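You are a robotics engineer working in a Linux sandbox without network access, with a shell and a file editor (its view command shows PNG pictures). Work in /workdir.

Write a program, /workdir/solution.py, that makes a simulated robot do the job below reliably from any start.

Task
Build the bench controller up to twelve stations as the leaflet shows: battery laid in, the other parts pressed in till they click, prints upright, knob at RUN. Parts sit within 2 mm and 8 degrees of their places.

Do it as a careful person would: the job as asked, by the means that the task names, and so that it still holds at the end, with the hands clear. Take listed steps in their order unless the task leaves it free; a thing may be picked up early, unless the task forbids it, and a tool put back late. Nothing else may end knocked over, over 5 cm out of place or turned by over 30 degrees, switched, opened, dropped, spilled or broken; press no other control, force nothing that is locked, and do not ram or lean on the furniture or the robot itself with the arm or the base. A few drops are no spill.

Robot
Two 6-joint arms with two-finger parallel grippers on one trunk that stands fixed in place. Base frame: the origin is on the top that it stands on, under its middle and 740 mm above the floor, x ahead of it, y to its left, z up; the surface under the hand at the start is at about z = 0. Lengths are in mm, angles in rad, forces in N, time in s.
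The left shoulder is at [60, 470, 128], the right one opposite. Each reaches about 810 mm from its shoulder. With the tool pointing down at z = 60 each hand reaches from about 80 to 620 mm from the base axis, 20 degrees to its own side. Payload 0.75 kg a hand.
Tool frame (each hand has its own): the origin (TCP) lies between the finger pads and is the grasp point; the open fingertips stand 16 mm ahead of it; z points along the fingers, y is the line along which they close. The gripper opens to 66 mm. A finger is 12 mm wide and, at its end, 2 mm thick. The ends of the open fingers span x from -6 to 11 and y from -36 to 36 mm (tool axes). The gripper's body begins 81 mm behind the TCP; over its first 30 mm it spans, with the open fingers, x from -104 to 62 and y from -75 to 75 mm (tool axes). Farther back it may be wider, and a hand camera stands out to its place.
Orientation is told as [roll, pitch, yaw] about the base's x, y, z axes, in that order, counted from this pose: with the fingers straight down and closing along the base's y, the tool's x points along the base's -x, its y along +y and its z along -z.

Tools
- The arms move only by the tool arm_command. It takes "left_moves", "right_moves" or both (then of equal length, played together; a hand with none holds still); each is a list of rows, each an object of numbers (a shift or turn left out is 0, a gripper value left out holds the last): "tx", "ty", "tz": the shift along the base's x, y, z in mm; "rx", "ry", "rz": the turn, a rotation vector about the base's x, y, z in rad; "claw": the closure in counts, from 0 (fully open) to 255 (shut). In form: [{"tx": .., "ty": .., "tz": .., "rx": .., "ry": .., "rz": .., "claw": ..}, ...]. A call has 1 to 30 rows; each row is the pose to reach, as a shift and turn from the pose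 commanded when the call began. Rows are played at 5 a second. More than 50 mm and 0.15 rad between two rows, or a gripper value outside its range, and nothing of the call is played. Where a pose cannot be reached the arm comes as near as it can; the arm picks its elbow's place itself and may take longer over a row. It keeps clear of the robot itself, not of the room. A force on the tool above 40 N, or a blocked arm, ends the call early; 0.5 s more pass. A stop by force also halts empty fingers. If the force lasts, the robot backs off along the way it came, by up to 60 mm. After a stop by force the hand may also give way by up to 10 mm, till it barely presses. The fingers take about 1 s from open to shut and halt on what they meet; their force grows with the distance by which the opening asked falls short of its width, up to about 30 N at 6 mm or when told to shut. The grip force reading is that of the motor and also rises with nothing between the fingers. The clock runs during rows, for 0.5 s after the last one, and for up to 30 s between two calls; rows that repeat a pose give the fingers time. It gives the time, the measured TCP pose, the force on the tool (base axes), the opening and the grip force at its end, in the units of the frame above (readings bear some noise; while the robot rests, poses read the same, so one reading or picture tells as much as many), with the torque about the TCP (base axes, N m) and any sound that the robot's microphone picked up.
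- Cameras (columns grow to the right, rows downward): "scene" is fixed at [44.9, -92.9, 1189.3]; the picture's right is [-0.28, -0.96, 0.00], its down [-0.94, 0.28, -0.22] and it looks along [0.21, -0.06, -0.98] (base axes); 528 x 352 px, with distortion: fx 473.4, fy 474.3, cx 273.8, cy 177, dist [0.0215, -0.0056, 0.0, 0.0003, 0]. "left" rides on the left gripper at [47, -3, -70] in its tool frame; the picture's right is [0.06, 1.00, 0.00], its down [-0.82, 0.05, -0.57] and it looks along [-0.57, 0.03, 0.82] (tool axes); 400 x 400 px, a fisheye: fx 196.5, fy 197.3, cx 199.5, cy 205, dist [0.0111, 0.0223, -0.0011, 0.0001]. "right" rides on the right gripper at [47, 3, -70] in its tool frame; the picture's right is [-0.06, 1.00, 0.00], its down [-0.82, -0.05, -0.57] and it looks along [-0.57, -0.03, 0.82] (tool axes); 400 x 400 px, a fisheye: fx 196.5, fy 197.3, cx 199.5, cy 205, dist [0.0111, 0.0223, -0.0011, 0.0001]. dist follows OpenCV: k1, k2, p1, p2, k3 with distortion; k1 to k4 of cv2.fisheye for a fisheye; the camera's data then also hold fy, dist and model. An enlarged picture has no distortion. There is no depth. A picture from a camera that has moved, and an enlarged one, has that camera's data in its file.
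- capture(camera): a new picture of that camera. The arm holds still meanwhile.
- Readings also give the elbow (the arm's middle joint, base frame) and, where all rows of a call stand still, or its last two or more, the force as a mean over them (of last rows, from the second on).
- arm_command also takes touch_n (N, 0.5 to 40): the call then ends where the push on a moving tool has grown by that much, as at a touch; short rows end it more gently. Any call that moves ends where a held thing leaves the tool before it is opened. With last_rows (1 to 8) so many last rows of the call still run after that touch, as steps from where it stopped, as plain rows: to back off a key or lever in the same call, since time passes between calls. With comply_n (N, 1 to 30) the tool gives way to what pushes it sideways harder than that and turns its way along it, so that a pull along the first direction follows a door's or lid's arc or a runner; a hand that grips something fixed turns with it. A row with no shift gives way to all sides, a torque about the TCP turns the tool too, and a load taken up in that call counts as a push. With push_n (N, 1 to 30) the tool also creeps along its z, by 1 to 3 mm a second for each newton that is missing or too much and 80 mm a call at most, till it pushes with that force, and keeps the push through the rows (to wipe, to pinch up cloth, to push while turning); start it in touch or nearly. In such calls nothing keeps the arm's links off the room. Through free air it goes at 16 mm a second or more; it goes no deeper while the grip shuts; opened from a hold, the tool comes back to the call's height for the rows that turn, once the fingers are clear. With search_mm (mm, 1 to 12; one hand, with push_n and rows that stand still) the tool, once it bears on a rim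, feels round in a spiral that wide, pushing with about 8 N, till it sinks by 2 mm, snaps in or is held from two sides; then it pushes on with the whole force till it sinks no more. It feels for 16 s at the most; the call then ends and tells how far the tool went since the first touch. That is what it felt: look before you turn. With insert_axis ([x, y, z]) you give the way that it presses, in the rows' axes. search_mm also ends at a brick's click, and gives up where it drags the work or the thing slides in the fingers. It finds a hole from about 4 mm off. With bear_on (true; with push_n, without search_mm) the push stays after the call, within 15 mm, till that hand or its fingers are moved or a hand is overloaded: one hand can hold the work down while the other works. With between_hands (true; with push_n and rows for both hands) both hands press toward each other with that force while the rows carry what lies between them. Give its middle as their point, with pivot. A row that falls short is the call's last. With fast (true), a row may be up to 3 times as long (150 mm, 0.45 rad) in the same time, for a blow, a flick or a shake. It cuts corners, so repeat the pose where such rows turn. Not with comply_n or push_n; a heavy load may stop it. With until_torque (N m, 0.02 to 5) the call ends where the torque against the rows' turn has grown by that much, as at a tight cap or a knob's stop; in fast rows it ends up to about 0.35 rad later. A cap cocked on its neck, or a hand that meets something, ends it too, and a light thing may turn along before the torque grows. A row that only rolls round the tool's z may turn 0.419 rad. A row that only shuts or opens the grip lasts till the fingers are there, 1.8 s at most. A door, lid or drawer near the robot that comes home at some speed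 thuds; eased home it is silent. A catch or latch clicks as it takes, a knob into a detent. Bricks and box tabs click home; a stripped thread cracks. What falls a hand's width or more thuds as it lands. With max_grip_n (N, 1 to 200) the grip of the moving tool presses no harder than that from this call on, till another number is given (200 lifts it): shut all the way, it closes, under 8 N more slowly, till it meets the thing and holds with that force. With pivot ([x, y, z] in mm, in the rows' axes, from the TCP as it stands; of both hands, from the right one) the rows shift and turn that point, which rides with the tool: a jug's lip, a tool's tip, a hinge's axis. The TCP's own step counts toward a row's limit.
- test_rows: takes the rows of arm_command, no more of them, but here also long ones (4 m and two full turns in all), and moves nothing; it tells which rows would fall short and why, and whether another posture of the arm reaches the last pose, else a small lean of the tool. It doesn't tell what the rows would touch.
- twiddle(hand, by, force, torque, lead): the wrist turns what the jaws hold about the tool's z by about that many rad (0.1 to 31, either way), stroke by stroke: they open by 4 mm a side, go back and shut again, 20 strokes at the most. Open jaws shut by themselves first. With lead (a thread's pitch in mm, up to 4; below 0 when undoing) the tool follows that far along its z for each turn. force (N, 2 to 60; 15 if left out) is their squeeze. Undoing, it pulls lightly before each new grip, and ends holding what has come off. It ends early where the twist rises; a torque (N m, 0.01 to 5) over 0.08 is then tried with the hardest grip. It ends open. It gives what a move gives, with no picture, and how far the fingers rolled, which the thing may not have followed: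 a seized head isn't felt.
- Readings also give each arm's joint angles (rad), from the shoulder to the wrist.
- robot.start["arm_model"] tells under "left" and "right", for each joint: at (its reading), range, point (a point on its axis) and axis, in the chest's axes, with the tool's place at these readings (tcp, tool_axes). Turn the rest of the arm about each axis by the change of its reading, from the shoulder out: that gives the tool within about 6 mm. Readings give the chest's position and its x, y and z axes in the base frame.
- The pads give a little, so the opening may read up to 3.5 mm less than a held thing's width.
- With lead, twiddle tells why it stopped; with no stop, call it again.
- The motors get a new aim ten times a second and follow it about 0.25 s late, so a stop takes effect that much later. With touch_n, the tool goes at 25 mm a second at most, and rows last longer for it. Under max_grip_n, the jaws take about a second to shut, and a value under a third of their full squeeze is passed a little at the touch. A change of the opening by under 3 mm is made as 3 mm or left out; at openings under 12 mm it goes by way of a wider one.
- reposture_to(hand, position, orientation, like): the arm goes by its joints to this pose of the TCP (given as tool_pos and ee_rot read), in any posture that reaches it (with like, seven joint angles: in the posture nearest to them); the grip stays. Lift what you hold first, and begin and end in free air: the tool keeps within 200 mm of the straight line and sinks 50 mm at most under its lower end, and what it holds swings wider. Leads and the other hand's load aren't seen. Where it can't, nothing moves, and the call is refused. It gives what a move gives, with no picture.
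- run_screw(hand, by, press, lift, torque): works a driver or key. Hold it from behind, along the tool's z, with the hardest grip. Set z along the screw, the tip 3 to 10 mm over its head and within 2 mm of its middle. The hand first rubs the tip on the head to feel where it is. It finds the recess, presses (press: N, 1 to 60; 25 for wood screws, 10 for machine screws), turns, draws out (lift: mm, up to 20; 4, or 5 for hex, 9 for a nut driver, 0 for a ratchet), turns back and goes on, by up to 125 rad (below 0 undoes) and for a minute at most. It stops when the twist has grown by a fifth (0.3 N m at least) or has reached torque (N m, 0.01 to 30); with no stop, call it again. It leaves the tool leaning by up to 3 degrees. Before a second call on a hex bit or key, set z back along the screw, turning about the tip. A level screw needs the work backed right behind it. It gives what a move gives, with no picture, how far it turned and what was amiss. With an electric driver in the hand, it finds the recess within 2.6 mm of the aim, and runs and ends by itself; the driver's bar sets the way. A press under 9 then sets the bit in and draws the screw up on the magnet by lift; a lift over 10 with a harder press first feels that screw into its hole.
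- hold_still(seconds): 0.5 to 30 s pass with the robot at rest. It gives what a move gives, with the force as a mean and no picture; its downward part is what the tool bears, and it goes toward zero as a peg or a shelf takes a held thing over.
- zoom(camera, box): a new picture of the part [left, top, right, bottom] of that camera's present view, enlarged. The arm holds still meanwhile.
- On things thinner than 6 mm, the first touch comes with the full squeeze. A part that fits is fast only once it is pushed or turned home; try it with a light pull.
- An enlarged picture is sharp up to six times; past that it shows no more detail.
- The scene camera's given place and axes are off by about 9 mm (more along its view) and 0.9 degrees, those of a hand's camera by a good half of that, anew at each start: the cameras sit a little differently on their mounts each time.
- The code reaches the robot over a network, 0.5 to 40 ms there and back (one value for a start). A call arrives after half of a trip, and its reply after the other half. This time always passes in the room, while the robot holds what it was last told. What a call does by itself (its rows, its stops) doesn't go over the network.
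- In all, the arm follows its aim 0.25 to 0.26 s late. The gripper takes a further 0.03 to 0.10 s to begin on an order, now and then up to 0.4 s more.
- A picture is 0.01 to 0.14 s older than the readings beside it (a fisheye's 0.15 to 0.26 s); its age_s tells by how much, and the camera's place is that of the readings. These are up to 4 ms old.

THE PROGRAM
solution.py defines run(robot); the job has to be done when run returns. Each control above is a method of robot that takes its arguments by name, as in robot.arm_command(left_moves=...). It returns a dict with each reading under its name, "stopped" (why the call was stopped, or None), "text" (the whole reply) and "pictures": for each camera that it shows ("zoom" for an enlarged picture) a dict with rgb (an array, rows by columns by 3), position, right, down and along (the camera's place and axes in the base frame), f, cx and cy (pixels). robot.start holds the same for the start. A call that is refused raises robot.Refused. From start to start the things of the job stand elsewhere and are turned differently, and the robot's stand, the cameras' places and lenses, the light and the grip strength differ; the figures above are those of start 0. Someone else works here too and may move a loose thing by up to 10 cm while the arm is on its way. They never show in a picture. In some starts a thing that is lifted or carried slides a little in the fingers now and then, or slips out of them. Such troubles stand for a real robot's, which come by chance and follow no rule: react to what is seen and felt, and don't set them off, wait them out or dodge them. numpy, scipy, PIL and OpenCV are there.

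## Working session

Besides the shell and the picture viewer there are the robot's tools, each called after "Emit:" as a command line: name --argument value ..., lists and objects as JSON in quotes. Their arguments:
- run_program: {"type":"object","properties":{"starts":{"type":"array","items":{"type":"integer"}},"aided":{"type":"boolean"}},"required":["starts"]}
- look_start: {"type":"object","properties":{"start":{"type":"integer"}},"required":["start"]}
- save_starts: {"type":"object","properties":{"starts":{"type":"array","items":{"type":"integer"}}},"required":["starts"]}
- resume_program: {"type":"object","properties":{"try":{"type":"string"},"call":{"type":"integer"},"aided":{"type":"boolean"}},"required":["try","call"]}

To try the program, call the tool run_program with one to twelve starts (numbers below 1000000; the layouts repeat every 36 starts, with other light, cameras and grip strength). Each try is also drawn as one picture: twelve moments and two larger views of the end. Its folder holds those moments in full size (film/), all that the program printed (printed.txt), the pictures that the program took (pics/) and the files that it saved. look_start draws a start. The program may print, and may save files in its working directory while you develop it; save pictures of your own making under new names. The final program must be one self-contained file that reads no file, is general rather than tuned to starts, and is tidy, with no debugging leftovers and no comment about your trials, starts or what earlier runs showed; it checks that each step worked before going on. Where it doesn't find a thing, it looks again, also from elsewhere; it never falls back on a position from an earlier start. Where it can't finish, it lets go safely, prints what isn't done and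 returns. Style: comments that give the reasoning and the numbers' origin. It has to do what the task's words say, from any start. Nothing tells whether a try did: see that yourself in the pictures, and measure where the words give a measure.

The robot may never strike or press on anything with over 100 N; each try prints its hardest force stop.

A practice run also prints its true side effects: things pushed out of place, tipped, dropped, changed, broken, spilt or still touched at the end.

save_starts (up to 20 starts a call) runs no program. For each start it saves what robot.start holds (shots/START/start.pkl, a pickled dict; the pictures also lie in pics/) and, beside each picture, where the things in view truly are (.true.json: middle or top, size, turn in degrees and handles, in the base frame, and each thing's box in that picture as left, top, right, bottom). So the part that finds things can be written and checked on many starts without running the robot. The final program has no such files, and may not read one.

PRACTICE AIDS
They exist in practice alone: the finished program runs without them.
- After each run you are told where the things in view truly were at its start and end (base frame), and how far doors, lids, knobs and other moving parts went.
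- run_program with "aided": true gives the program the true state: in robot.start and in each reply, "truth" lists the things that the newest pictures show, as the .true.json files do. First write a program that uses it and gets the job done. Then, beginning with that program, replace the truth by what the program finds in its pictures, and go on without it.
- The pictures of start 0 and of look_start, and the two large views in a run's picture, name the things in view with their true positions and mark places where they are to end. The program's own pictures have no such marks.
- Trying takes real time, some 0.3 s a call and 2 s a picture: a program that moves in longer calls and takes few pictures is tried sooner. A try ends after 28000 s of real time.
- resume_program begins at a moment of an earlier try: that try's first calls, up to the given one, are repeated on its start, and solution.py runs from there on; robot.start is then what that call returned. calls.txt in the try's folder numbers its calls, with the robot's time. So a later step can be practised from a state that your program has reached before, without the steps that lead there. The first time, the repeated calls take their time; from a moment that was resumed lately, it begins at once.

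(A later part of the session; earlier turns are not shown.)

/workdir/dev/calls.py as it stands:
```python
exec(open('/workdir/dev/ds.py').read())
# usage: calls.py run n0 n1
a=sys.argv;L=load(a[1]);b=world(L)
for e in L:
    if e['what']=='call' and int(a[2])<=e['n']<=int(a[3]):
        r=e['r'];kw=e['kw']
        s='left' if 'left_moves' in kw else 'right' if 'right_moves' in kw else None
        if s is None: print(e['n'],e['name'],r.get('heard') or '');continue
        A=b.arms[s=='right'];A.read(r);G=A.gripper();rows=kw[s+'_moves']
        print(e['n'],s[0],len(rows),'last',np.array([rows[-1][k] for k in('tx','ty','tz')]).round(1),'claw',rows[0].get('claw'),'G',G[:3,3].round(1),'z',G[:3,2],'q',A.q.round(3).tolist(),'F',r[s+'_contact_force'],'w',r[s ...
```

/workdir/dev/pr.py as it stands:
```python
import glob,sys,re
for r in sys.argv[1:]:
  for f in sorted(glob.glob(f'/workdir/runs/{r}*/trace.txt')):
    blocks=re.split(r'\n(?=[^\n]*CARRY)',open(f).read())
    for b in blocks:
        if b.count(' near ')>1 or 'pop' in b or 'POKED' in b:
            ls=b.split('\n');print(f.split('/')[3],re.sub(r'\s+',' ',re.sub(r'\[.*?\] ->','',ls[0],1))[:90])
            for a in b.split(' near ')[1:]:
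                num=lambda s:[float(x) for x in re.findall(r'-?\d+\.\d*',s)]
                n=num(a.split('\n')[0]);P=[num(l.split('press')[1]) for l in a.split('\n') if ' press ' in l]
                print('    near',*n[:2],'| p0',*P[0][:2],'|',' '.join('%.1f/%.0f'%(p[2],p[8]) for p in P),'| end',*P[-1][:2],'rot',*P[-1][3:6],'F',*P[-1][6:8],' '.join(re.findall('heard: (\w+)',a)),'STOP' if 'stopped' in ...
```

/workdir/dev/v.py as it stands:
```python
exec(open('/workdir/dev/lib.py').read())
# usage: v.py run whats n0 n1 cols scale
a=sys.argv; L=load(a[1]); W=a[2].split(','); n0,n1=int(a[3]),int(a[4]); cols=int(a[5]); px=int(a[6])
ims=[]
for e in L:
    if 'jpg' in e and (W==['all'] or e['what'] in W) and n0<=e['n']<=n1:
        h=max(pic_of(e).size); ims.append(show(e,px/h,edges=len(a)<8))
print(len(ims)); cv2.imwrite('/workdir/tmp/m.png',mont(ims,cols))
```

Emit:
run_program --starts '[38,41,43,45,46,47,48,49]' --aided true

```text
start 38: the program ran to its end; ended at 1360 s after 1030 calls; force stops 0; side effects: none; picture: runs/021_start38/film.png
truly, at the start (base frame, mm): backup battery middle [415.0, 393.0, 9.0], turned 57.0 degrees; two-station module middle [495.0, 516.0, 11.0], turned 99.0 degrees; two-station module middle [70.0, 160.0, 11.0], turned -74.0 degrees; two-station module middle [351.0, 444.0, 11.0], turned 177.0 degrees; two-station module middle [145.0, 107.0, 11.0], turned -22.0 degrees; two-station module middle [254.0, 611.0, 11.0], turned -110.0 degrees; two-station module middle [444.0, 312.0, 11.0], turned -66.0 degrees; green terminal block middle [360.0, -123.0, 10.0], turned -5.0 degrees; green terminal block middle [81.0, 16.0, 10.0], turned -58.0 degrees; green terminal block middle [146.0, -271.0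, 10.0], turned 31.0 degrees; green terminal block middle [56.0, -78.0, 10.0], turned 131.0 degrees; green terminal block middle [187.0, -127.0, 10.0], turned 151.0 degrees; green terminal block middle [201.0, -181.0, 10.0], turned -88.0 degrees; white terminal block middle [447.0, 55.0, 10.0], turned -54.0 degrees; blue fuse carrier middle [276.0, 445.0, 8.0], turned 88.0 degrees; orange sensor link middle [133.0, 335.0, 9.0], turned 67.0 degrees
truly, at the end (base frame, mm): backup battery middle [372.0, 210.0, 77.0], turned -90.0 degrees; two-station module middle [269.0, 6.0, 62.0], turned -90.0 degrees; two-station module middle [269.0, 126.0, 62.0], turned -90.0 degrees; two-station module middle [269.0, 66.0, 62.0], turned -90.0 degrees; two-station module middle [269.0, -24.0, 62.0], turned -90.0 degrees; two-station module middle [269.0, 36.0, 62.0], turned -90.0 degrees; two-station module middle [269.0, 96.0, 62.0], turned -90.0 degrees; green terminal block middle [222.0, 126.0, 68.0], turned -91.0 degrees; green terminal block middle [222.0, 66.0, 68.0], turned -90.0 degrees; green terminal block middle [222.0, 36.0, 68.0], turned -90.0 degrees; blue fuse carrier middle [269.0, 156.0, 57.0], turned -90.0 degrees; orange sensor link middle [308.0, 210.0, 77.0], turned -90.0 degrees; red blanking cap middle [219.0, 210.0, 77.0], turned 63.0 degrees; red blanking cap middle [261.0, 210.0, 77.0], turned -66.0 degrees; selector knob middle [363.0, 12.0, 88.0], turned -89.0 degrees; wiring cover middle [253.0, 67.0, 91.0], turned -90.0 degrees
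At the terminal 2: the green block is not where it was.
All parts are fitted.

start 41: the program ran to its end; ended at 1173 s after 896 calls; force stops 0; side effects: none; picture: runs/021_start41/film.png
truly, at the start (base frame, mm): backup battery middle [458.0, 350.0, 9.0], turned 15.0 degrees; two-station module middle [278.0, 508.0, 11.0], turned -174.0 degrees; two-station module middle [179.0, 82.0, 11.0], turned 143.0 degrees; two-station module middle [465.0, 280.0, 11.0], turned 129.0 degrees; two-station module middle [197.0, 428.0, 11.0], turned -117.0 degrees; two-station module middle [118.0, 258.0, 11.0], turned 179.0 degrees; two-station module middle [319.0, 380.0, 11.0], turned -97.0 degrees; green terminal block middle [169.0, -268.0, 10.0], turned -6.0 degrees; green terminal block middle [540.0, -130.0, 10.0], turned -179.0 degrees; green terminal block middle [159.0, -177.0, 10.0], turned 77.0 degrees; green terminal block middle [542.0, -75.0, 10.0], turned 122.0 degrees; green terminal block middle [324.0, -404.0, 10.0], turned -176.0 degrees; green terminal block middle [228.0, -169.0, 10.0], turned -132.0 degrees; white terminal block middle [307.0, -471.0, 10.0], turned -28.0 degrees; blue fuse carrier middle [371.0, 481.0, 8.0], turned 49.0 degrees; orange sensor link middle [88.0, 157.0, 9.0], turned -48.0 degrees
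truly, at the end (base frame, mm): backup battery middle [422.0, 160.0, 77.0], turned -90.0 degrees; two-station module middle [319.0, -44.0, 62.0], turned -90.0 degrees; two-station module middle [319.0, 76.0, 62.0], turned -90.0 degrees; two-station module middle [319.0, -14.0, 62.0], turned -90.0 degrees; two-station module middle [319.0, -74.0, 62.0], turned -89.0 degrees; two-station module middle [319.0, 46.0, 62.0], turned -90.0 degrees; two-station module middle [319.0, 16.0, 62.0], turned -90.0 degrees; green terminal block middle [272.0, 16.0, 68.0], turned -90.0 degrees; green terminal block middle [272.0, 76.0, 68.0], turned -90.0 degrees; green terminal block middle [272.0, -14.0, 68.0], turned -89.0 degrees; green terminal block middle [272.0, 46.0, 68.0], turned -90.0 degrees; blue fuse carrier middle [319.0, 106.0, 57.0], turned -90.0 degrees; orange sensor link middle [358.0, 160.0, 77.0], turned -91.0 degrees; red blanking cap middle [269.0, 160.0, 77.0], turned -91.0 degrees; red blanking cap middle [311.0, 160.0, 77.0], turned -96.0 degrees; selector knob middle [413.0, -38.0, 88.0], turned -90.0 degrees
All parts are fitted.

start 43: the program ran to its end; ended at 1347 s after 998 calls; force stops 1, the hardest at 40 N; side effects: none; picture: runs/021_start43/film.png
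truly, at the start (base frame, mm): backup battery middle [579.0, 485.0, 9.0], turned -72.0 degrees; two-station module middle [225.0, 378.0, 11.0], turned 88.0 degrees; two-station module middle [121.0, 132.0, 11.0], turned -130.0 degrees; two-station module middle [450.0, 370.0, 11.0], turned -107.0 degrees; two-station module middle [224.0, 600.0, 11.0], turned 22.0 degrees; two-station module middle [524.0, 292.0, 11.0], turned -180.0 degrees; two-station module middle [285.0, 705.0, 11.0], turned 43.0 degrees; green terminal block middle [273.0, -167.0, 10.0], turned 112.0 degrees; green terminal block middle [160.0, -50.0, 10.0], turned 48.0 degrees; green terminal block middle [387.0, -47.0, 10.0], turned 114.0 degrees; green terminal block middle [172.0, 36.0, 10.0], turned 169.0 degrees; green terminal block middle [539.0, -50.0, 10.0], turned -134.0 degrees; green terminal block middle [313.0, -249.0, 10.0], turned -7.0 degrees; white terminal block middle [189.0, -225.0, 10.0], turned 159.0 degrees; blue fuse carrier middle [303.0, 411.0, 8.0], turned -108.0 degrees; orange sensor link middle [487.0, 435.0, 9.0], turned -122.0 degrees
truly, at the end (base frame, mm): backup battery middle [421.0, 260.0, 77.0], turned -90.0 degrees; two-station module middle [319.0, 146.0, 62.0], turned -90.0 degrees; two-station module middle [319.0, 176.0, 62.0], turned -90.0 degrees; two-station module middle [319.0, 116.0, 62.0], turned -90.0 degrees; two-station module middle [319.0, 56.0, 62.0], turned -90.0 degrees; two-station module middle [319.0, 86.0, 62.0], turned -90.0 degrees; two-station module middle [319.0, 26.0, 62.0], turned -90.0 degrees; green terminal block middle [272.0, 116.0, 68.0], turned -90.0 degrees; green terminal block middle [272.0, 176.0, 68.0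], turned -91.0 degrees; green terminal block middle [272.0, 146.0, 68.0], turned -91.0 degrees; green terminal block middle [272.0, 56.0, 68.0], turned -91.0 degrees; white terminal block middle [272.0, 206.0, 68.0], turned -91.0 degrees; blue fuse carrier middle [319.0, 206.0, 57.0], turned -90.0 degrees; orange sensor link middle [358.0, 260.0, 77.0], turned -89.0 degrees; red blanking cap middle [311.0, 260.0, 77.0], turned -138.0 degrees; red blanking cap middle [269.0, 260.0, 77.0], turned -70.0 degrees
All parts are fitted.

start 45: the program ran to its end; ended at 1437 s after 1109 calls; force stops 1, the hardest at 46 N; side effects: none; picture: runs/021_start45/film.png
truly, at the start (base frame, mm): backup battery middle [378.0, 253.0, 9.0], turned 19.0 degrees; two-station module middle [358.0, 380.0, 11.0], turned 166.0 degrees; two-station module middle [261.0, 344.0, 11.0], turned -46.0 degrees; two-station module middle [485.0, 485.0, 11.0], turned -94.0 degrees; two-station module middle [296.0, 599.0, 11.0], turned -32.0 degrees; two-station module middle [386.0, 495.0, 11.0], turned 18.0 degrees; two-station module middle [525.0, 138.0, 11.0], turned -6.0 degrees; green terminal block middle [141.0, 87.0, 10.0], turned -37.0 degrees; green terminal block middle [536.0, -144.0, 10.0], turned -106.0 degrees; green terminal block middle [305.0, -173.0, 10.0], turned 157.0 degrees; green terminal block middle [122.0, -171.0, 10.0], turned 118.0 degrees; green terminal block middle [165.0, -358.0, 10.0], turned -63.0 degrees; green terminal block middle [208.0, -399.0, 10.0], turned -13.0 degrees; white terminal block middle [599.0, -218.0, 10.0], turned -56.0 degrees; blue fuse carrier middle [579.0, 293.0, 8.0], turned 174.0 degrees; orange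 sensor link middle [442.0, 553.0, 9.0], turned 84.0 degrees
truly, at the end (base frame, mm): backup battery middle [421.0, 160.0, 77.0], turned -89.0 degrees; two-station module middle [319.0, 76.0, 62.0], turned -90.0 degrees; two-station module middle [319.0, 16.0, 62.0], turned -90.0 degrees; two-station module middle [319.0, -74.0, 62.0], turned -90.0 degrees; two-station module middle [319.0, -44.0, 62.0], turned -91.0 degrees; two-station module middle [319.0, -14.0, 62.0], turned -90.0 degrees; green terminal block middle [272.0, 76.0, 68.0], turned -90.0 degrees; green terminal block middle [272.0, -74.0, 68.0], turned -91.0 degrees; blue fuse carrier middle [319.0, 106.0, 57.0], turned -90.0 degrees; orange sensor link middle [358.0, 160.0, 77.0], turned -90.0 degrees; red blanking cap middle [269.0, 160.0, 77.0], turned 12.0 degrees; red blanking cap middle [311.0, 160.0, 77.0], turned -123.0 degrees; selector knob middle [413.0, -38.0, 88.0], turned -90.0 degrees; wiring cover middle [303.0, 16.0, 91.0], turned -90.0 degrees
At the terminal 6: the green block is not home.
All parts are fitted.

start 46: the program ran to its end; ended at 982 s after 610 calls; force stops 0; side effects: none; picture: runs/021_start46/film.png
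truly, at the start (base frame, mm): backup battery middle [382.0, 360.0, 9.0], turned -72.0 degrees; two-station module middle [510.0, 3.0, 11.0], turned 46.0 degrees; two-station module middle [374.0, 281.0, 11.0], turned 180.0 degrees; two-station module middle [384.0, 493.0, 11.0], turned -49.0 degrees; two-station module middle [110.0, 105.0, 11.0], turned -78.0 degrees; two-station module middle [454.0, 214.0, 11.0], turned -153.0 degrees; two-station module middle [321.0, 138.0, 11.0], turned 128.0 degrees; green terminal block middle [203.0, -435.0, 10.0], turned -171.0 degrees; green terminal block middle [248.0, -477.0, 10.0], turned -129.0 degrees; green terminal block middle [161.0, -125.0, 10.0], turned 118.0 degrees; green terminal block middle [487.0, -257.0, 10.0], turned -91.0 degrees; green terminal block middle [417.0, -399.0, 10.0], turned 150.0 degrees; green terminal block middle [313.0, -389.0, 10.0], turned 120.0 degrees; white terminal block middle [313.0, -266.0, 10.0], turned -22.0 degrees; blue fuse carrier middle [172.0, 290.0, 8.0], turned -169.0 degrees; orange sensor link middle [533.0, 88.0, 9.0], turned -165.0 degrees
truly, at the end (base frame, mm): backup battery middle [382.0, 360.0, 9.0], turned -72.0 degrees; two-station module middle [502.0, 40.0, 11.0], turned 62.0 degrees; two-station module middle [319.0, -84.0, 62.0], turned -90.0 degrees; two-station module middle [319.0, -144.0, 62.0], turned -90.0 degrees; two-station module middle [319.0, -24.0, 62.0], turned -89.0 degrees; two-station module middle [319.0, -114.0, 62.0], turned -90.0 degrees; two-station module middle [319.0, -54.0, 62.0], turned -90.0 degrees; green terminal block middle [203.0, -435.0, 10.0], turned -171.0 degrees; green terminal block middle [248.0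, -477.0, 10.0], turned -129.0 degrees; green terminal block middle [161.0, -125.0, 10.0], turned 118.0 degrees; green terminal block middle [487.0, -257.0, 10.0], turned -91.0 degrees; green terminal block middle [417.0, -399.0, 10.0], turned 150.0 degrees; green terminal block middle [313.0, -389.0, 10.0], turned 120.0 degrees; white terminal block middle [313.0, -266.0, 10.0], turned -22.0 degrees; blue fuse carrier middle [172.0, 290.0, 8.0], turned -169.0 degrees; orange sensor link middle [430.0, 459.0, 9.0], turned 149.0 degrees
At the bay 6: the module cannot be reached.
At the bay 6: the module cannot be reached.
At the bay 6: the module cannot be reached.
At the bay 6: the module cannot be reached.
At the bay 6: the module cannot be reached.
At the bay 6: the module cannot be reached.
At the bay 6: the module cannot be reached.
At the bay 6: the module cannot be reached.
At the bay 6: the module cannot be reached.
At the bay 6: the module cannot be reached.
At the bay 6: the module cannot be reached.
At the bay 6: the module cannot be reached.
At the bay 6: the module cannot be reached.
At the bay 6: the module cannot be reached.
At the bay 6: the module cannot be reached.
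At the bay 6: the module cannot be reached.
At the bay 6: the module cannot be reached.
At the bay 6: the module cannot be reached.
At the bay 6: the module cannot be reached.
At the bay 6: the module cannot be reached.
At the bay 6: the module cannot be reached.
At the bay 6: the module cannot be reached.
At the bay 6: the module cannot be reached.
At the bay 6: the module cannot be reached.
At the bay 6: the module cannot be reached.
At the bay 6: the module cannot be reached.
At the bay 6: the module cannot be reached.
Not done: bay 6, terminal 1, terminal 2, terminal 3, terminal 4, terminal 5, terminal 6, fuse, common terminal, sensor link, battery, cap 1, cap 2, knob, cover.

start 47: the program ran to its end; ended at 1292 s after 966 calls; force stops 0; side effects: none; picture: runs/021_start47/film.png
truly, at the start (base frame, mm): backup battery middle [529.0, -163.0, 9.0], turned -52.0 degrees; two-station module middle [374.0, 242.0, 11.0], turned -66.0 degrees; two-station module middle [177.0, -80.0, 11.0], turned -175.0 degrees; two-station module middle [427.0, 112.0, 11.0], turned 47.0 degrees; two-station module middle [496.0, 212.0, 11.0], turned 100.0 degrees; two-station module middle [344.0, 110.0, 11.0], turned 21.0 degrees; two-station module middle [113.0, 88.0, 11.0], turned 72.0 degrees; green terminal block middle [166.0, -342.0, 10.0], turned 145.0 degrees; green terminal block middle [189.0, -560.0, 10.0], turned -128.0 degrees; green terminal block middle [144.0, -186.0, 10.0], turned -161.0 degrees; green terminal block middle [107.0, -231.0, 10.0], turned 144.0 degrees; green terminal block middle [291.0, -442.0, 10.0], turned -133.0 degrees; white terminal block middle [317.0, -536.0, 10.0], turned 146.0 degrees; blue fuse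 carrier middle [252.0, 71.0, 8.0], turned -28.0 degrees; orange sensor link middle [116.0, 204.0, 9.0], turned -19.0 degrees; red blanking cap middle [289.0, 260.0, 9.0], turned -125.0 degrees
truly, at the end (base frame, mm): backup battery middle [421.0, -40.0, 77.0], turned -90.0 degrees; two-station module middle [319.0, -244.0, 62.0], turned -89.0 degrees; two-station module middle [319.0, -154.0, 62.0], turned -90.0 degrees; two-station module middle [319.0, -214.0, 62.0], turned -90.0 degrees; two-station module middle [319.0, -184.0, 62.0], turned -90.0 degrees; two-station module middle [319.0, -124.0, 62.0], turned -90.0 degrees; green terminal block middle [272.0, -124.0, 68.0], turned -92.0 degrees; blue fuse carrier middle [319.0, -94.0, 57.0], turned -90.0 degrees; orange sensor link middle [358.0, -40.0, 77.0], turned -90.0 degrees; red blanking cap middle [311.0, -40.0, 77.0], turned -36.0 degrees; red blanking cap middle [269.0, -40.0, 77.0], turned 64.0 degrees; selector knob middle [413.0, -238.0, 88.0], turned -90.0 degrees; wiring cover middle [303.0, -184.0, 91.0], turned -90.0 degrees
At the cap 2: the cap has moved.
At the cap 2: the cap is not where it was.
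All parts are fitted.

start 48: the program ran to its end; ended at 1452 s after 1016 calls; force stops 0; side effects: none; picture: runs/021_start48/film.png
truly, at the start (base frame, mm): backup battery middle [532.0, 190.0, 9.0], turned -42.0 degrees; two-station module middle [451.0, 386.0, 11.0], turned 174.0 degrees; two-station module middle [646.0, 406.0, 11.0], turned 29.0 degrees; two-station module middle [313.0, 575.0, 11.0], turned -142.0 degrees; two-station module middle [544.0, -28.0, 11.0], turned 179.0 degrees; two-station module middle [437.0, 280.0, 11.0], turned -64.0 degrees; two-station module middle [346.0, 406.0, 11.0], turned 66.0 degrees; green terminal block middle [237.0, 251.0, 10.0], turned -159.0 degrees; green terminal block middle [263.0, -175.0, 10.0], turned -75.0 degrees; green terminal block middle [289.0, -407.0, 10.0], turned -34.0 degrees; green terminal block middle [146.0, 116.0, 10.0], turned -111.0 degrees; green terminal block middle [495.0, -136.0, 10.0], turned -46.0 degrees; green terminal block middle [453.0, -142.0, 10.0], turned -67.0 degrees; white terminal block middle [285.0, -334.0, 10.0], turned 176.0 degrees; blue fuse carrier middle [295.0, 494.0, 8.0], turned -69.0 degrees; orange sensor link middle [160.0, 390.0, 9.0], turned 27.0 degrees
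truly, at the end (base frame, mm): backup battery middle [422.0, 160.0, 77.0], turned -90.0 degrees; two-station module middle [319.0, -44.0, 62.0], turned -90.0 degrees; two-station module middle [319.0, -14.0, 62.0], turned -90.0 degrees; two-station module middle [319.0, 76.0, 62.0], turned -90.0 degrees; two-station module middle [319.0, 46.0, 62.0], turned -90.0 degrees; green terminal block middle [272.0, 16.0, 68.0], turned -90.0 degrees; green terminal block middle [272.0, 76.0, 68.0], turned -91.0 degrees; blue fuse carrier middle [319.0, 106.0, 57.0], turned -90.0 degrees; orange sensor link middle [358.0, 160.0, 77.0], turned -90.0 degrees; red blanking cap middle [269.0, 160.0, 77.0], turned 34.0 degrees; red blanking cap middle [311.0, 160.0, 77.0], turned 163.0 degrees; selector knob middle [413.0, -38.0, 88.0], turned -90.0 degrees; wiring cover middle [303.0, 16.0, 91.0], turned -90.0 degrees
At the fuse: the left arm fell short.
At the fuse: the left arm fell short.
All parts are fitted.

start 49: the program ran to its end; ended at 1426 s after 1010 calls; force stops 0; side effects: none; picture: runs/021_start49/film.png
truly, at the start (base frame, mm): backup battery middle [434.0, 305.0, 9.0], turned 163.0 degrees; two-station module middle [128.0, 352.0, 11.0], turned 173.0 degrees; two-station module middle [165.0, 2.0, 11.0], turned -66.0 degrees; two-station module middle [237.0, 287.0, 11.0], turned -128.0 degrees; two-station module middle [98.0, 125.0, 11.0], turned 168.0 degrees; two-station module middle [351.0, 432.0, 11.0], turned -24.0 degrees; two-station module middle [645.0, 400.0, 11.0], turned 41.0 degrees; green terminal block middle [216.0, -397.0, 10.0], turned -52.0 degrees; green terminal block middle [194.0, -234.0,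 10.0], turned -171.0 degrees; green terminal block middle [64.0, -241.0, 10.0], turned 5.0 degrees; green terminal block middle [386.0, -168.0, 10.0], turned 43.0 degrees; green terminal block middle [102.0, -78.0, 10.0], turned -89.0 degrees; white terminal block middle [70.0, -289.0, 10.0], turned -27.0 degrees; blue fuse carrier middle [209.0, 360.0, 8.0], turned 42.0 degrees; orange sensor link middle [331.0, 232.0, 9.0], turned -22.0 degrees; red blanking cap middle [455.0, 234.0, 9.0], turned -53.0 degrees
truly, at the end (base frame, mm): backup battery middle [421.0, 160.0, 77.0], turned -90.0 degrees; two-station module middle [319.0, 16.0, 62.0], turned -90.0 degrees; two-station module middle [319.0, -44.0, 62.0], turned -90.0 degrees; two-station module middle [319.0, 46.0, 62.0], turned -90.0 degrees; two-station module middle [319.0, 76.0, 62.0], turned -90.0 degrees; two-station module middle [319.0, -14.0, 62.0], turned -90.0 degrees; two-station module middle [319.0, -74.0, 62.0], turned -90.0 degrees; green terminal block middle [272.0, 16.0, 68.0], turned -91.0 degrees; green terminal block middle [272.0, -14.0, 68.0], turned -91.0 degrees; green terminal block middle [272.0, 76.0, 68.0], turned -90.0 degrees; blue fuse carrier middle [319.0, 106.0, 57.0], turned -90.0 degrees; orange sensor link middle [358.0, 160.0, 77.0], turned -90.0 degrees; red blanking cap middle [311.0, 160.0, 77.0], turned 37.0 degrees; red blanking cap middle [269.0, 160.0, 77.0], turned 166.0 degrees; selector knob middle [413.0, -38.0, 88.0], turned -89.0 degrees; wiring cover middle [303.0, 17.0, 91.0], turned -90.0 degrees
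At the bay 3: the left arm fell short.
At the bay 3: the left arm fell short.
At the bay 3: the left arm fell short.
At the terminal 6: the green block is not where it was.
All parts are fitted.
```

```bash
cd /workdir && export OMP_NUM_THREADS=1 && grep -n "SHOVE\|CARRY bay 6" runs/021_*/trace.txt runs/017_start10/trace.txt | cut -c1-190; python -W ignore dev/pr.py 021; grep -h "lies \[" runs/021*/trace.txt | cut -c12-110; python dev/calls.py 021_start46 398 440 | grep -v hold_still | cut -c1-220 | head -30; cat dev/t3.py | head -30
```

```text
runs/021_start38/trace.txt:115: 509  712.1 CARRY bay 6 left w 6 [400.5 614.8  11.2] -> [ 85. 120.   0.] tilts [39, 51] lead 61
runs/021_start38/trace.txt:120: 526  741.3 CARRY bay 6 left w 6 [ 84.  121.9  16.2] -> [274.3 -25.6  46. ] tilts [0, 0] lead 105
runs/021_start41/trace.txt:110: 437  591.1 CARRY bay 6 left w 6 [414.3 584.1  10.1] -> [100. -90.   0.] tilts [38, 51] lead 54
runs/021_start41/trace.txt:115: 454  619.3 CARRY bay 6 right w 6 [102.8 -88.3  15.7] -> [322.2 -74.5  46. ] tilts [0, 0] lead 103
runs/021_start41/trace.txt:200: 612  814.6 SHOVE right [545.1 -75.8   9.2] [560. -50.  12.] [ 519.9 -119.3   12. ] [ 0.1  0.4 -0.9]
runs/021_start43/trace.txt:113: 449  626.3 CARRY bay 6 left w 6 [282.8 707.7  11. ] -> [100. 120.   0.] tilts [39, 51] lead 89
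runs/021_start43/trace.txt:118: 466  656.3 CARRY bay 6 left w 6 [ 98.6 121.9  15.8] -> [319.6  28.5  46. ] tilts [0, 0] lead 111
runs/021_start45/trace.txt:116: 521  654.6 CARRY bay 6 left w 6 [484.  481.7  11.5] -> [  70. -105.    0.] tilts [39, 51] lead 116
runs/021_start45/trace.txt:121: 538  685.5 CARRY bay 6 right w 6 [  72.4 -103.8   16.2] -> [313.  -77.3  46.1] tilts [0, 0] lead 107
runs/021_start46/trace.txt:103: 488  617.5 SHOVE right [515.4   9.4  11.5] [515.9 -35.8  12. ] [515.6  -5.8  12. ] [ 0.   0.4 -0.9]
runs/021_start46/trace.txt:104: 501  648.2 SHOVE right [513.9  21.5  11.8] [523.4 -23.5  12. ] [522.8  36.5  12. ] [ 0.   0.6 -0.8]
runs/021_start46/trace.txt:106: 511  676.4 CARRY bay 6 left w 22 [537.1  94.9   8.8] -> [430. 465.   0.] tilts [52, 51] lead 64
runs/021_start47/trace.txt:102: 429  560.6 CARRY bay 6 left w 6 [496.4 211.2  10.9] -> [145.  60.   0.] tilts [39, 51] lead 93
runs/021_start47/trace.txt:107: 447  592.6 CARRY bay 6 right w 6 [145.5  60.8  15.8] -> [ 320.  -274.1   46. ] tilts [0, 0] lead 116
runs/021_start48/trace.txt:122: 482  714.0 CARRY bay 6 right w 32 [543.9 -31.2  11.7] -> [128.9 -97.   11. ] tilts [25, 26] lead 177
runs/021_start48/trace.txt:127: 501  761.9 CARRY bay 6 right w 6 [ 114.8 -104.6   11.2] -> [ 115. -105.    0.] tilts [39, 51] lead 58
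runs/021_start48/trace.txt:132: 517  789.7 CARRY bay 6 right w 6 [109.3 -98.7  15.8] -> [318.6 -76.5  46. ] tilts [0, 0] lead 128
runs/021_start49/trace.txt:133: 505  764.7 CARRY bay 6 left w 44 [648.6 398.   11.6] -> [113.9 112.   11. ] tilts [13, 13] lead 43
runs/021_start49/trace.txt:138: 523  810.6 CARRY bay 6 left w 6 [ 99.2 119.5  11.1] -> [130.  75.   0.] tilts [39, 51] lead 47
runs/021_start49/trace.txt:143: 539  836.1 CARRY bay 6 right w 6 [128.6  77.8  15.7] -> [319.6 -75.3  46.1] tilts [1, 0] lead 119
runs/017_start10/trace.txt:127: 619  712.1 SHOVE left [513.7   8.7  11.5] [513.3  54.   12. ] [513.9  -6.   12. ] [-0.  -0.4 -0.9]
runs/017_start10/trace.txt:129: 630  743.0 SHOVE right [516.1 -25.   11.5] [524.6  20.   12. ] [525.6 -70.   12. ] [-0.   0.6 -0.8]
runs/017_start10/trace.txt:131: 644  775.1 SHOVE right [499.7 -86.8  11.8] [499.3 -45.8  12. ] [ 500.3 -135.8   12. ] [-0.1  0.3 -1. ]
runs/017_start10/trace.txt:134: 652  799.8 CARRY bay 6 right w 44 [ 493.1 -168.6   11.1] -> [ 413.9 -592.    11. ] tilts [13, 13] lead 83
runs/017_start10/trace.txt:140: 672  837.9 CARRY bay 6 right w 6 [ 398.9 -599.4   11.8] -> [ 85. -75.   0.] tilts [38, 51] lead 109
runs/017_start10/trace.txt:146: 690  870.1 CARRY bay 6 right w 6 [ 86.7 -76.7  15.8] -> [ 325.1 -169.5   46.1] tilts [0, 0] lead 118
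021_start43  957 1294.5 CARRY cover right w 12 [302.9 118.1 80.5] tilts [26, 26] lead 308
    near -0.2 -0.4 | p0 -0.6 -0.3 | 1.5/2 1.0/2 0.7/6 0.6/10 0.6/14 1.8/4 1.6/15 1.3/18 0.8/20 | end 0.0 -0.1 rot 0.1 0.2 0.4 F 2.5 6.7 snap STOP
021_start45  719 916.6 CARRY terminal 6 right w 16 [266. -76.9 58.1] tilts [13, 13] lead 21
    near -0.2 -0.2 | p0 -0.1 0.1 | 1.4/5 -1.8/9 -1.9/13 -2.0/18 -2.1/22 -2.1/26 -2.2/30 1.1/5 0.6/11 -0.2/20 -0.2/26 -0.2/32 1.3/3 0.6/10 0.0/19 -0.1/25 -0.1/29 -0.2/35 | end -1.1 -1.4 rot -0.1 0.4 -0.1 F 4.7 8.7  STOP
 lies [-0.2  0.6  0.4  1.1  0.2 -0. ] [(0.78, True), (0.56, True), (0.51, False)]
 lies [-0.   0.5 -0.2  0.4 -2.  -0.5] [(0.7, True), (0.53, False), (0.34, False)]
 lies [ 0.2 -0.7  0.4  0.3 -2.  -0.4] [(0.61, True), (0.67, False), (0.62, True)]
 lies [-0.4  0.1 -0.   1.  -0.7  0.8] [(0.8, True), (0.55, False), (0.51, False)]
 lies [-0.6 -0.7 -0.  -1.3  2.3 -0. ] [(0.65, True), (0.62, True), (0.67, True)]
 lies [-0.4  0.7  0.1 -1.1 -0.4 -0.3] [(0.56, True), (0.52, False), (0.4, False)]
 lies [-0.3 -0.6 -0.2 -0.5  0.9  0.8] [(0.76, True), (0.51, False), (0.43, False)]
398 l 1 last [0. 0. 0.] claw 255 G [448.1 214.   11.1] z [ 0.75  0.24 -0.62] q [-0.945, 0.445, 1.972, 1.268, 0.868, -2.201] F [-3.3, 4.0, 1.9] w 5.9   
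399 l 6 last [ 1.5 -0.7 55.4] claw None G [449.1 214.1  55. ] z [ 0.75  0.24 -0.62] q [-0.942, 0.343, 1.947, 1.173, 0.91, -2.044] F [0.3, -0.1, -4.2] w 5.9   
400 l 20 last [-166.4 -121.6  110.3] claw None G [290.1  87.  161.8] z [ 0.66 -0.13 -0.74] q [-1.347, 0.081, 1.828, 0.781, 1.017, 0.534] F [1.2, -1.2, -4.1] w 5.9   
401 l 15 last [-113.8  -31.  -109.6] claw None G [177.7  48.7  69.8] z [ 0.53 -0.3  -0.79] q [-1.578, 0.167, 2.012, 0.819, 0.768, 1.529] F [-1.2, -0.6, 3.0] w 5.9   
402 l 7 last [ -1.8  -0.3 -43.3] claw None G [176.2  48.2  26.3] z [ 0.53 -0.31 -0.79] q [-1.588, 0.26, 2.065, 0.97, 0.679, 1.338] F [-1.1, 0.8, 4.3] w 5.9   
403 l 1 last [0. 0. 0.] claw 162 G [176.6  48.5  26.5] z [ 0.54 -0.31 -0.78] q [-1.588, 0.26, 2.066, 0.973, 0.681, 1.333] F [-0.7, -0.1, -0.3] w 23.8   
404 l 6 last [ 1.3 -2.9 57.7] claw None G [177.1  48.2  69.9] z [ 0.54 -0.31 -0.78] q [-1.587, 0.168, 2.019, 0.851, 0.768, 1.496] F [0.0, -1.1, -3.4] w 23.8   
407 l 20 last [120.9 413.2 197.4] claw None G [279.6 466.1 273.1] z [ 0.02  0.06 -1.  ] q [-0.1, -0.453, 1.807, 0.048, 1.763, 1.488] F [0.8, -0.4, -2.4] w 23.8   
408 l 3 last [-12.9  10.7 -16.1] claw None G [264.4 479.4 260. ] z [-0.    0.02 -1.  ] q [0.002, -0.499, 1.883, 0.006, 1.748, 1.49] F [3.6, -0.5, 2.6] w 23.8   
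409 r 20 last [ 73.2 340.  -84. ] claw 162 G [ 329.1 -121.8  175.4] z [ 0.    0.02 -1.  ] q [0.908, 0.29, 1.311, -0.027, 1.587, -0.298] F [-4.0, -5.9, -2.3] w 23.8   
410 r 11 last [-155.   171.5 -109.5] claw 162 G [174.5  50.2  67.9] z [ 0.01 -0.   -1.  ] q [1.357, 0.699, 1.001, -0.043, 1.506, -1.208] F [-2.3, -8.9, -0.9] w 23.8   
413 r 4 last [  2.4  -4.2 -28.2] claw None G [176.1  47.3  43.2] z [-0.   -0.01 -1.  ] q [1.351, 0.709, 1.068, -0.037, 1.433, -1.213] F [-0.2, 1.5, 2.3] w 23.8   
416 r 5 last [  0.4   0.7 -18.9] claw None G [177.1  48.2  23.9] z [ 0.   -0.01 -1.  ] q [1.349, 0.731, 1.092, -0.038, 1.386, -1.212] F [0.1, 0.5, 2.0] w 23.8   
417 r 1 last [0. 0. 0.] claw 255 G [176.7  48.6  23.7] z [-0. -0. -1.] q [1.348, 0.731, 1.094, -0.032, 1.383, -1.213] F [0.2, 1.4, 2.5] w 5.9   
420 r 6 last [ 0.5  2.9 58.8] claw None G [176.9  49.1  61.1] z [-0.01 -0.01 -1.  ] q [1.346, 0.713, 0.999, -0.027, 1.507, -1.215] F [-0.6, 1.9, -4.6] w 5.9   
421 r 20 last [100.  -90.2  75.6] claw None G [275.3 -35.6 144.8] z [-0.01 -0.03 -1.  ] q [1.105, 0.497, 1.091, -0.044, 1.644, 1.047] F [5.1, 10.6, 1.9] w 5.9   
422 r 14 last [ 42.3 -76.1 -31.8] claw None G [ 324.3 -109.4  125.3] z [-0.02 -0.01 -1.  ] q [0.926, 0.336, 1.41, -0.024, 1.472, 2.548] F [1.3, 0.8, 2.8] w 5.9   
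423 r 5 last [ -3.1   0.8 -31.7] claw None G [ 322.4 -108.6   92.3] z [-0.01  0.   -1.  ] q [0.931, 0.349, 1.503, -0.027, 1.352, 2.545] F [1.8, 1.7, 2.0] w 5.9   
427 r 4 last [ -0.5  -0.3 -11.5] claw None G [ 321.5 -108.6   83.6] z [-0.    0.01 -1.  ] q [0.933, 0.351, 1.531, -0.028, 1.316, 2.545] F [0.6, 1.3, 1.7] w 5.9   
428 r 6 last [  0.2  -0.3 -12.4] claw None G [ 321.9 -109.2   71.7] z [ 0.  0. -1.] q [0.935, 0.363, 1.554, -0.035, 1.281, 2.545] F [2.1, 1.1, 2.7] w 5.9   
429 r 1 last [-1.5 -1.9 -6.2] claw None G [ 321.9 -109.3   71. ] z [ 0.01  0.01 -1.  ] q [0.935, 0.359, 1.561, -0.036, 1.271, 2.548] F [-0.2, -1.2, 11.7] w 5.9   
430 r 1 last [-1.6 -2.1 -6.2] claw None G [ 321.9 -109.4   71.1] z [ 0.01  0.01 -1.  ] q [0.935, 0.359, 1.562, -0.037, 1.271, 2.543] F [-0.4, -0.7, 14.7] w 5.9   
431 r 1 last [-1.7 -2.1 -6.1] claw None G [ 321.9 -109.5   71.1] z [ 0.01  0.01 -1.  ] q [0.935, 0.359, 1.562, -0.037, 1.271, 2.543] F [2.4, 1.1, 19.9] w 5.9   
432 r 1 last [-1.7 -2.2 -6. ] claw None G [ 322.4 -109.2   70.5] z [ 0.01  0.01 -1.  ] q [0.935, 0.36, 1.562, -0.038, 1.269, 2.544] F [3.5, 5.5, 24.4] w 5.9 snap  
433 r 1 last [ 6.3  7.2 22.6] claw None G [ 322.3 -109.    70. ] z [ 0.01  0.01 -1.  ] q [0.937, 0.358, 1.568, -0.041, 1.26, 2.545] F [7.8, 9.2, 5.4] w 5.9   
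434 r 1 last [0. 0. 0.] claw 197 G [ 321.8 -111.    68.3] z [ 0.01  0.   -1.  ] q [0.936, 0.357, 1.575, -0.044, 1.258, 2.549] F [2.6, 1.7, 4.1] w 14.5   
435 r 6 last [ 1.   0.5 57.3] claw None G [ 319.  -111.5  112.6] z [ 0.01  0.   -1.  ] q [0.942, 0.31, 1.493, -0.045, 1.39, 2.543] F [0.6, 1.1, -3.4] w 14.9   
436 r 13 last [ -59.7 -345.3  136.8] claw None G [ 276.2 -458.8  262.4] z [ 0.07  0.03 -1.  ] q [0.005, -0.498, 1.879, 0.003, 1.747, 1.503] F [4.3, 0.6, 2.5] w 14.9   
437 l 20 last [ 106.8    9.4 -132.7] claw 162 G [359.4 491.5 131.8] z [-0.37  0.45 -0.81] q [-0.199, 0.158, 1.778, 0.368, 1.687, -1.295] F [-3.6, 2.1, 0.1] w 23.8   
438 l 10 last [ 28.   -5.9 -76.2] claw 162 G [392.1 489.2  56.7] z [-0.41  0.66 -0.63] q [-0.293, 0.472, 1.713, 0.534, 1.664, -2.552] F [-6.1, 1.4, 2.1] w 23.8   
exec(open('/workdir/dev/ds.py').read())
for r in RUNS[int(sys.argv[1])::2]:
    L=load(r);b=world(L)
    for n,T,lead in [e for e in L if e['what']=='parts'][0]['parts']:
        p=Part(KIND[n],T)
        if not any(np.linalg.norm(p.middle-o.middle)<max(25,o.kind.shape.radius*(p.kind is WHITE_BLOCK)) for o in b.parts): b.parts.append(p)
    out=[];t=time.time()
    for s in JOB:
        c=[p for p in b.parts if p.kind is s.kind and not p.socket]
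        if not c: out.append(s.name+':none');continue
        c.sort(key=lambda p:np.linalg.norm(p.middle-(130,0,0)))
        o=s.name+':'
        for p in c:
            for k in range(5):
                m=Planner(b,p).plan(s)
                if not m: m=Planner(b,p).fetch();o+=' FETCH'
                if not m: o+='FAIL%s'%p.middle.round();break
                tl=lambda T:round(math.acos(-(T@m.grasp.T)[2,2]*.99999)/DEG)
                o+=(' %.0f'%m.cost if k==0 else '')+' %s%d/%d>%d'%(m.arm.side[0],m.grasp.width,tl(p.T),tl(m.target));p.put(m.target)
                if m.fits: p.socket=s;break
            if p.socket:break
        out.append(o)
    print(r,b.housing[:2,3].round(),'%.0fs'%(time.time()-t),' | '.join(o for o in out if 'F' in o or 'bay 1' in o).replace('terminal ','t'))
```

```bash
cd /workdir && export OMP_NUM_THREADS=1 && awk '/CARRY terminal 6/{f=1} /CARRY fuse/{f=0} f' runs/021_start45/trace.txt | grep -v " press \|plan cost" | cut -c1-150; python dev/v.py 021_start45 check,pre,learn,held,tumbled 700 860 6 250
```

```text
 719  916.6 CARRY terminal 6 right w 16 [ 529.2 -148.9    9.4] -> [266.  -76.9  58.1] tilts [13, 13] lead 21
 725  925.0 pre 0.75 [-0.1  0.1  0.  -0.1 -0.1 -0.6] miss [-1.4 -2.4 21.2] 33.9
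 727  927.7 shut 14.8 32.9 [ 0.1 -0.  -0.2]
 729  928.7 learn 0.63 [ 0.4  0.2 -0.1  0.   0.  -0. ]
 734  936.2 held 0.87 shift 0.00
 735  936.2 socket 0.82 63 [-0.1 -0.1 -0.2 -0.  -0.   0. ]
 736  937.6 near [-0.2 -0.2 10.5  0.  -0.1  0.1]
 744  944.4    > stopped in row 1 (right hand): the force on the tool passed its limit at 46 N (the readings are from after the stop); the commanded p
 756  957.3 POKED 
 766  967.3 POKED 
 766  967.3 DONE terminal 6  True
 766  967.3 SETBACK terminal 6 the green block is not home
 803 1013.5 rummage green block [265.9 -76.7  78. ] [263.9 -82.7  76. ] 0.75 [265.9 -76.5  68.9] ev 342 4
 803 1013.5 CARRY terminal 6 right w 16 [265.9 -76.5  68.9] -> [145.   0.   0.] tilts [1, 0] lead 0
 808 1026.8 shut 14.8 33.2 [ 0.2 -0.  -1.2]
 811 1034.2 put [ 0.8  0.5  1.3 -0.2  0.3 -0.4] 4.4
 815 1038.1 CARRY terminal 6 right w 16 [146.6   0.6   8.7] -> [266.  -76.9  58.1] tilts [0, 0] lead 37
 821 1042.7 pre 0.82 [-0.1 -0.2 -0.2  0.   0.  -0. ] miss [-1.2  1.2 25.3] 33.9
 824 1046.2 shut 14.8 33.7 [ 0.5 -0.   1.1]
 826 1047.2 learn 0.79 [ 0.1  0.2 -0.2  0.  -0.  -0.6]
 831 1055.3 held 0.92 shift 0.00
 832 1055.3 socket 0.82 63 [-0.2 -0.1 -0.3 -0.  -0.   0. ]
 834 1057.5 near [ 0.1 -0.3  9.5  0.  -0.1 -0. ]
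 837 1062.1    > heard: snap
 840 1065.6 DONE terminal 6 snap False
16
```

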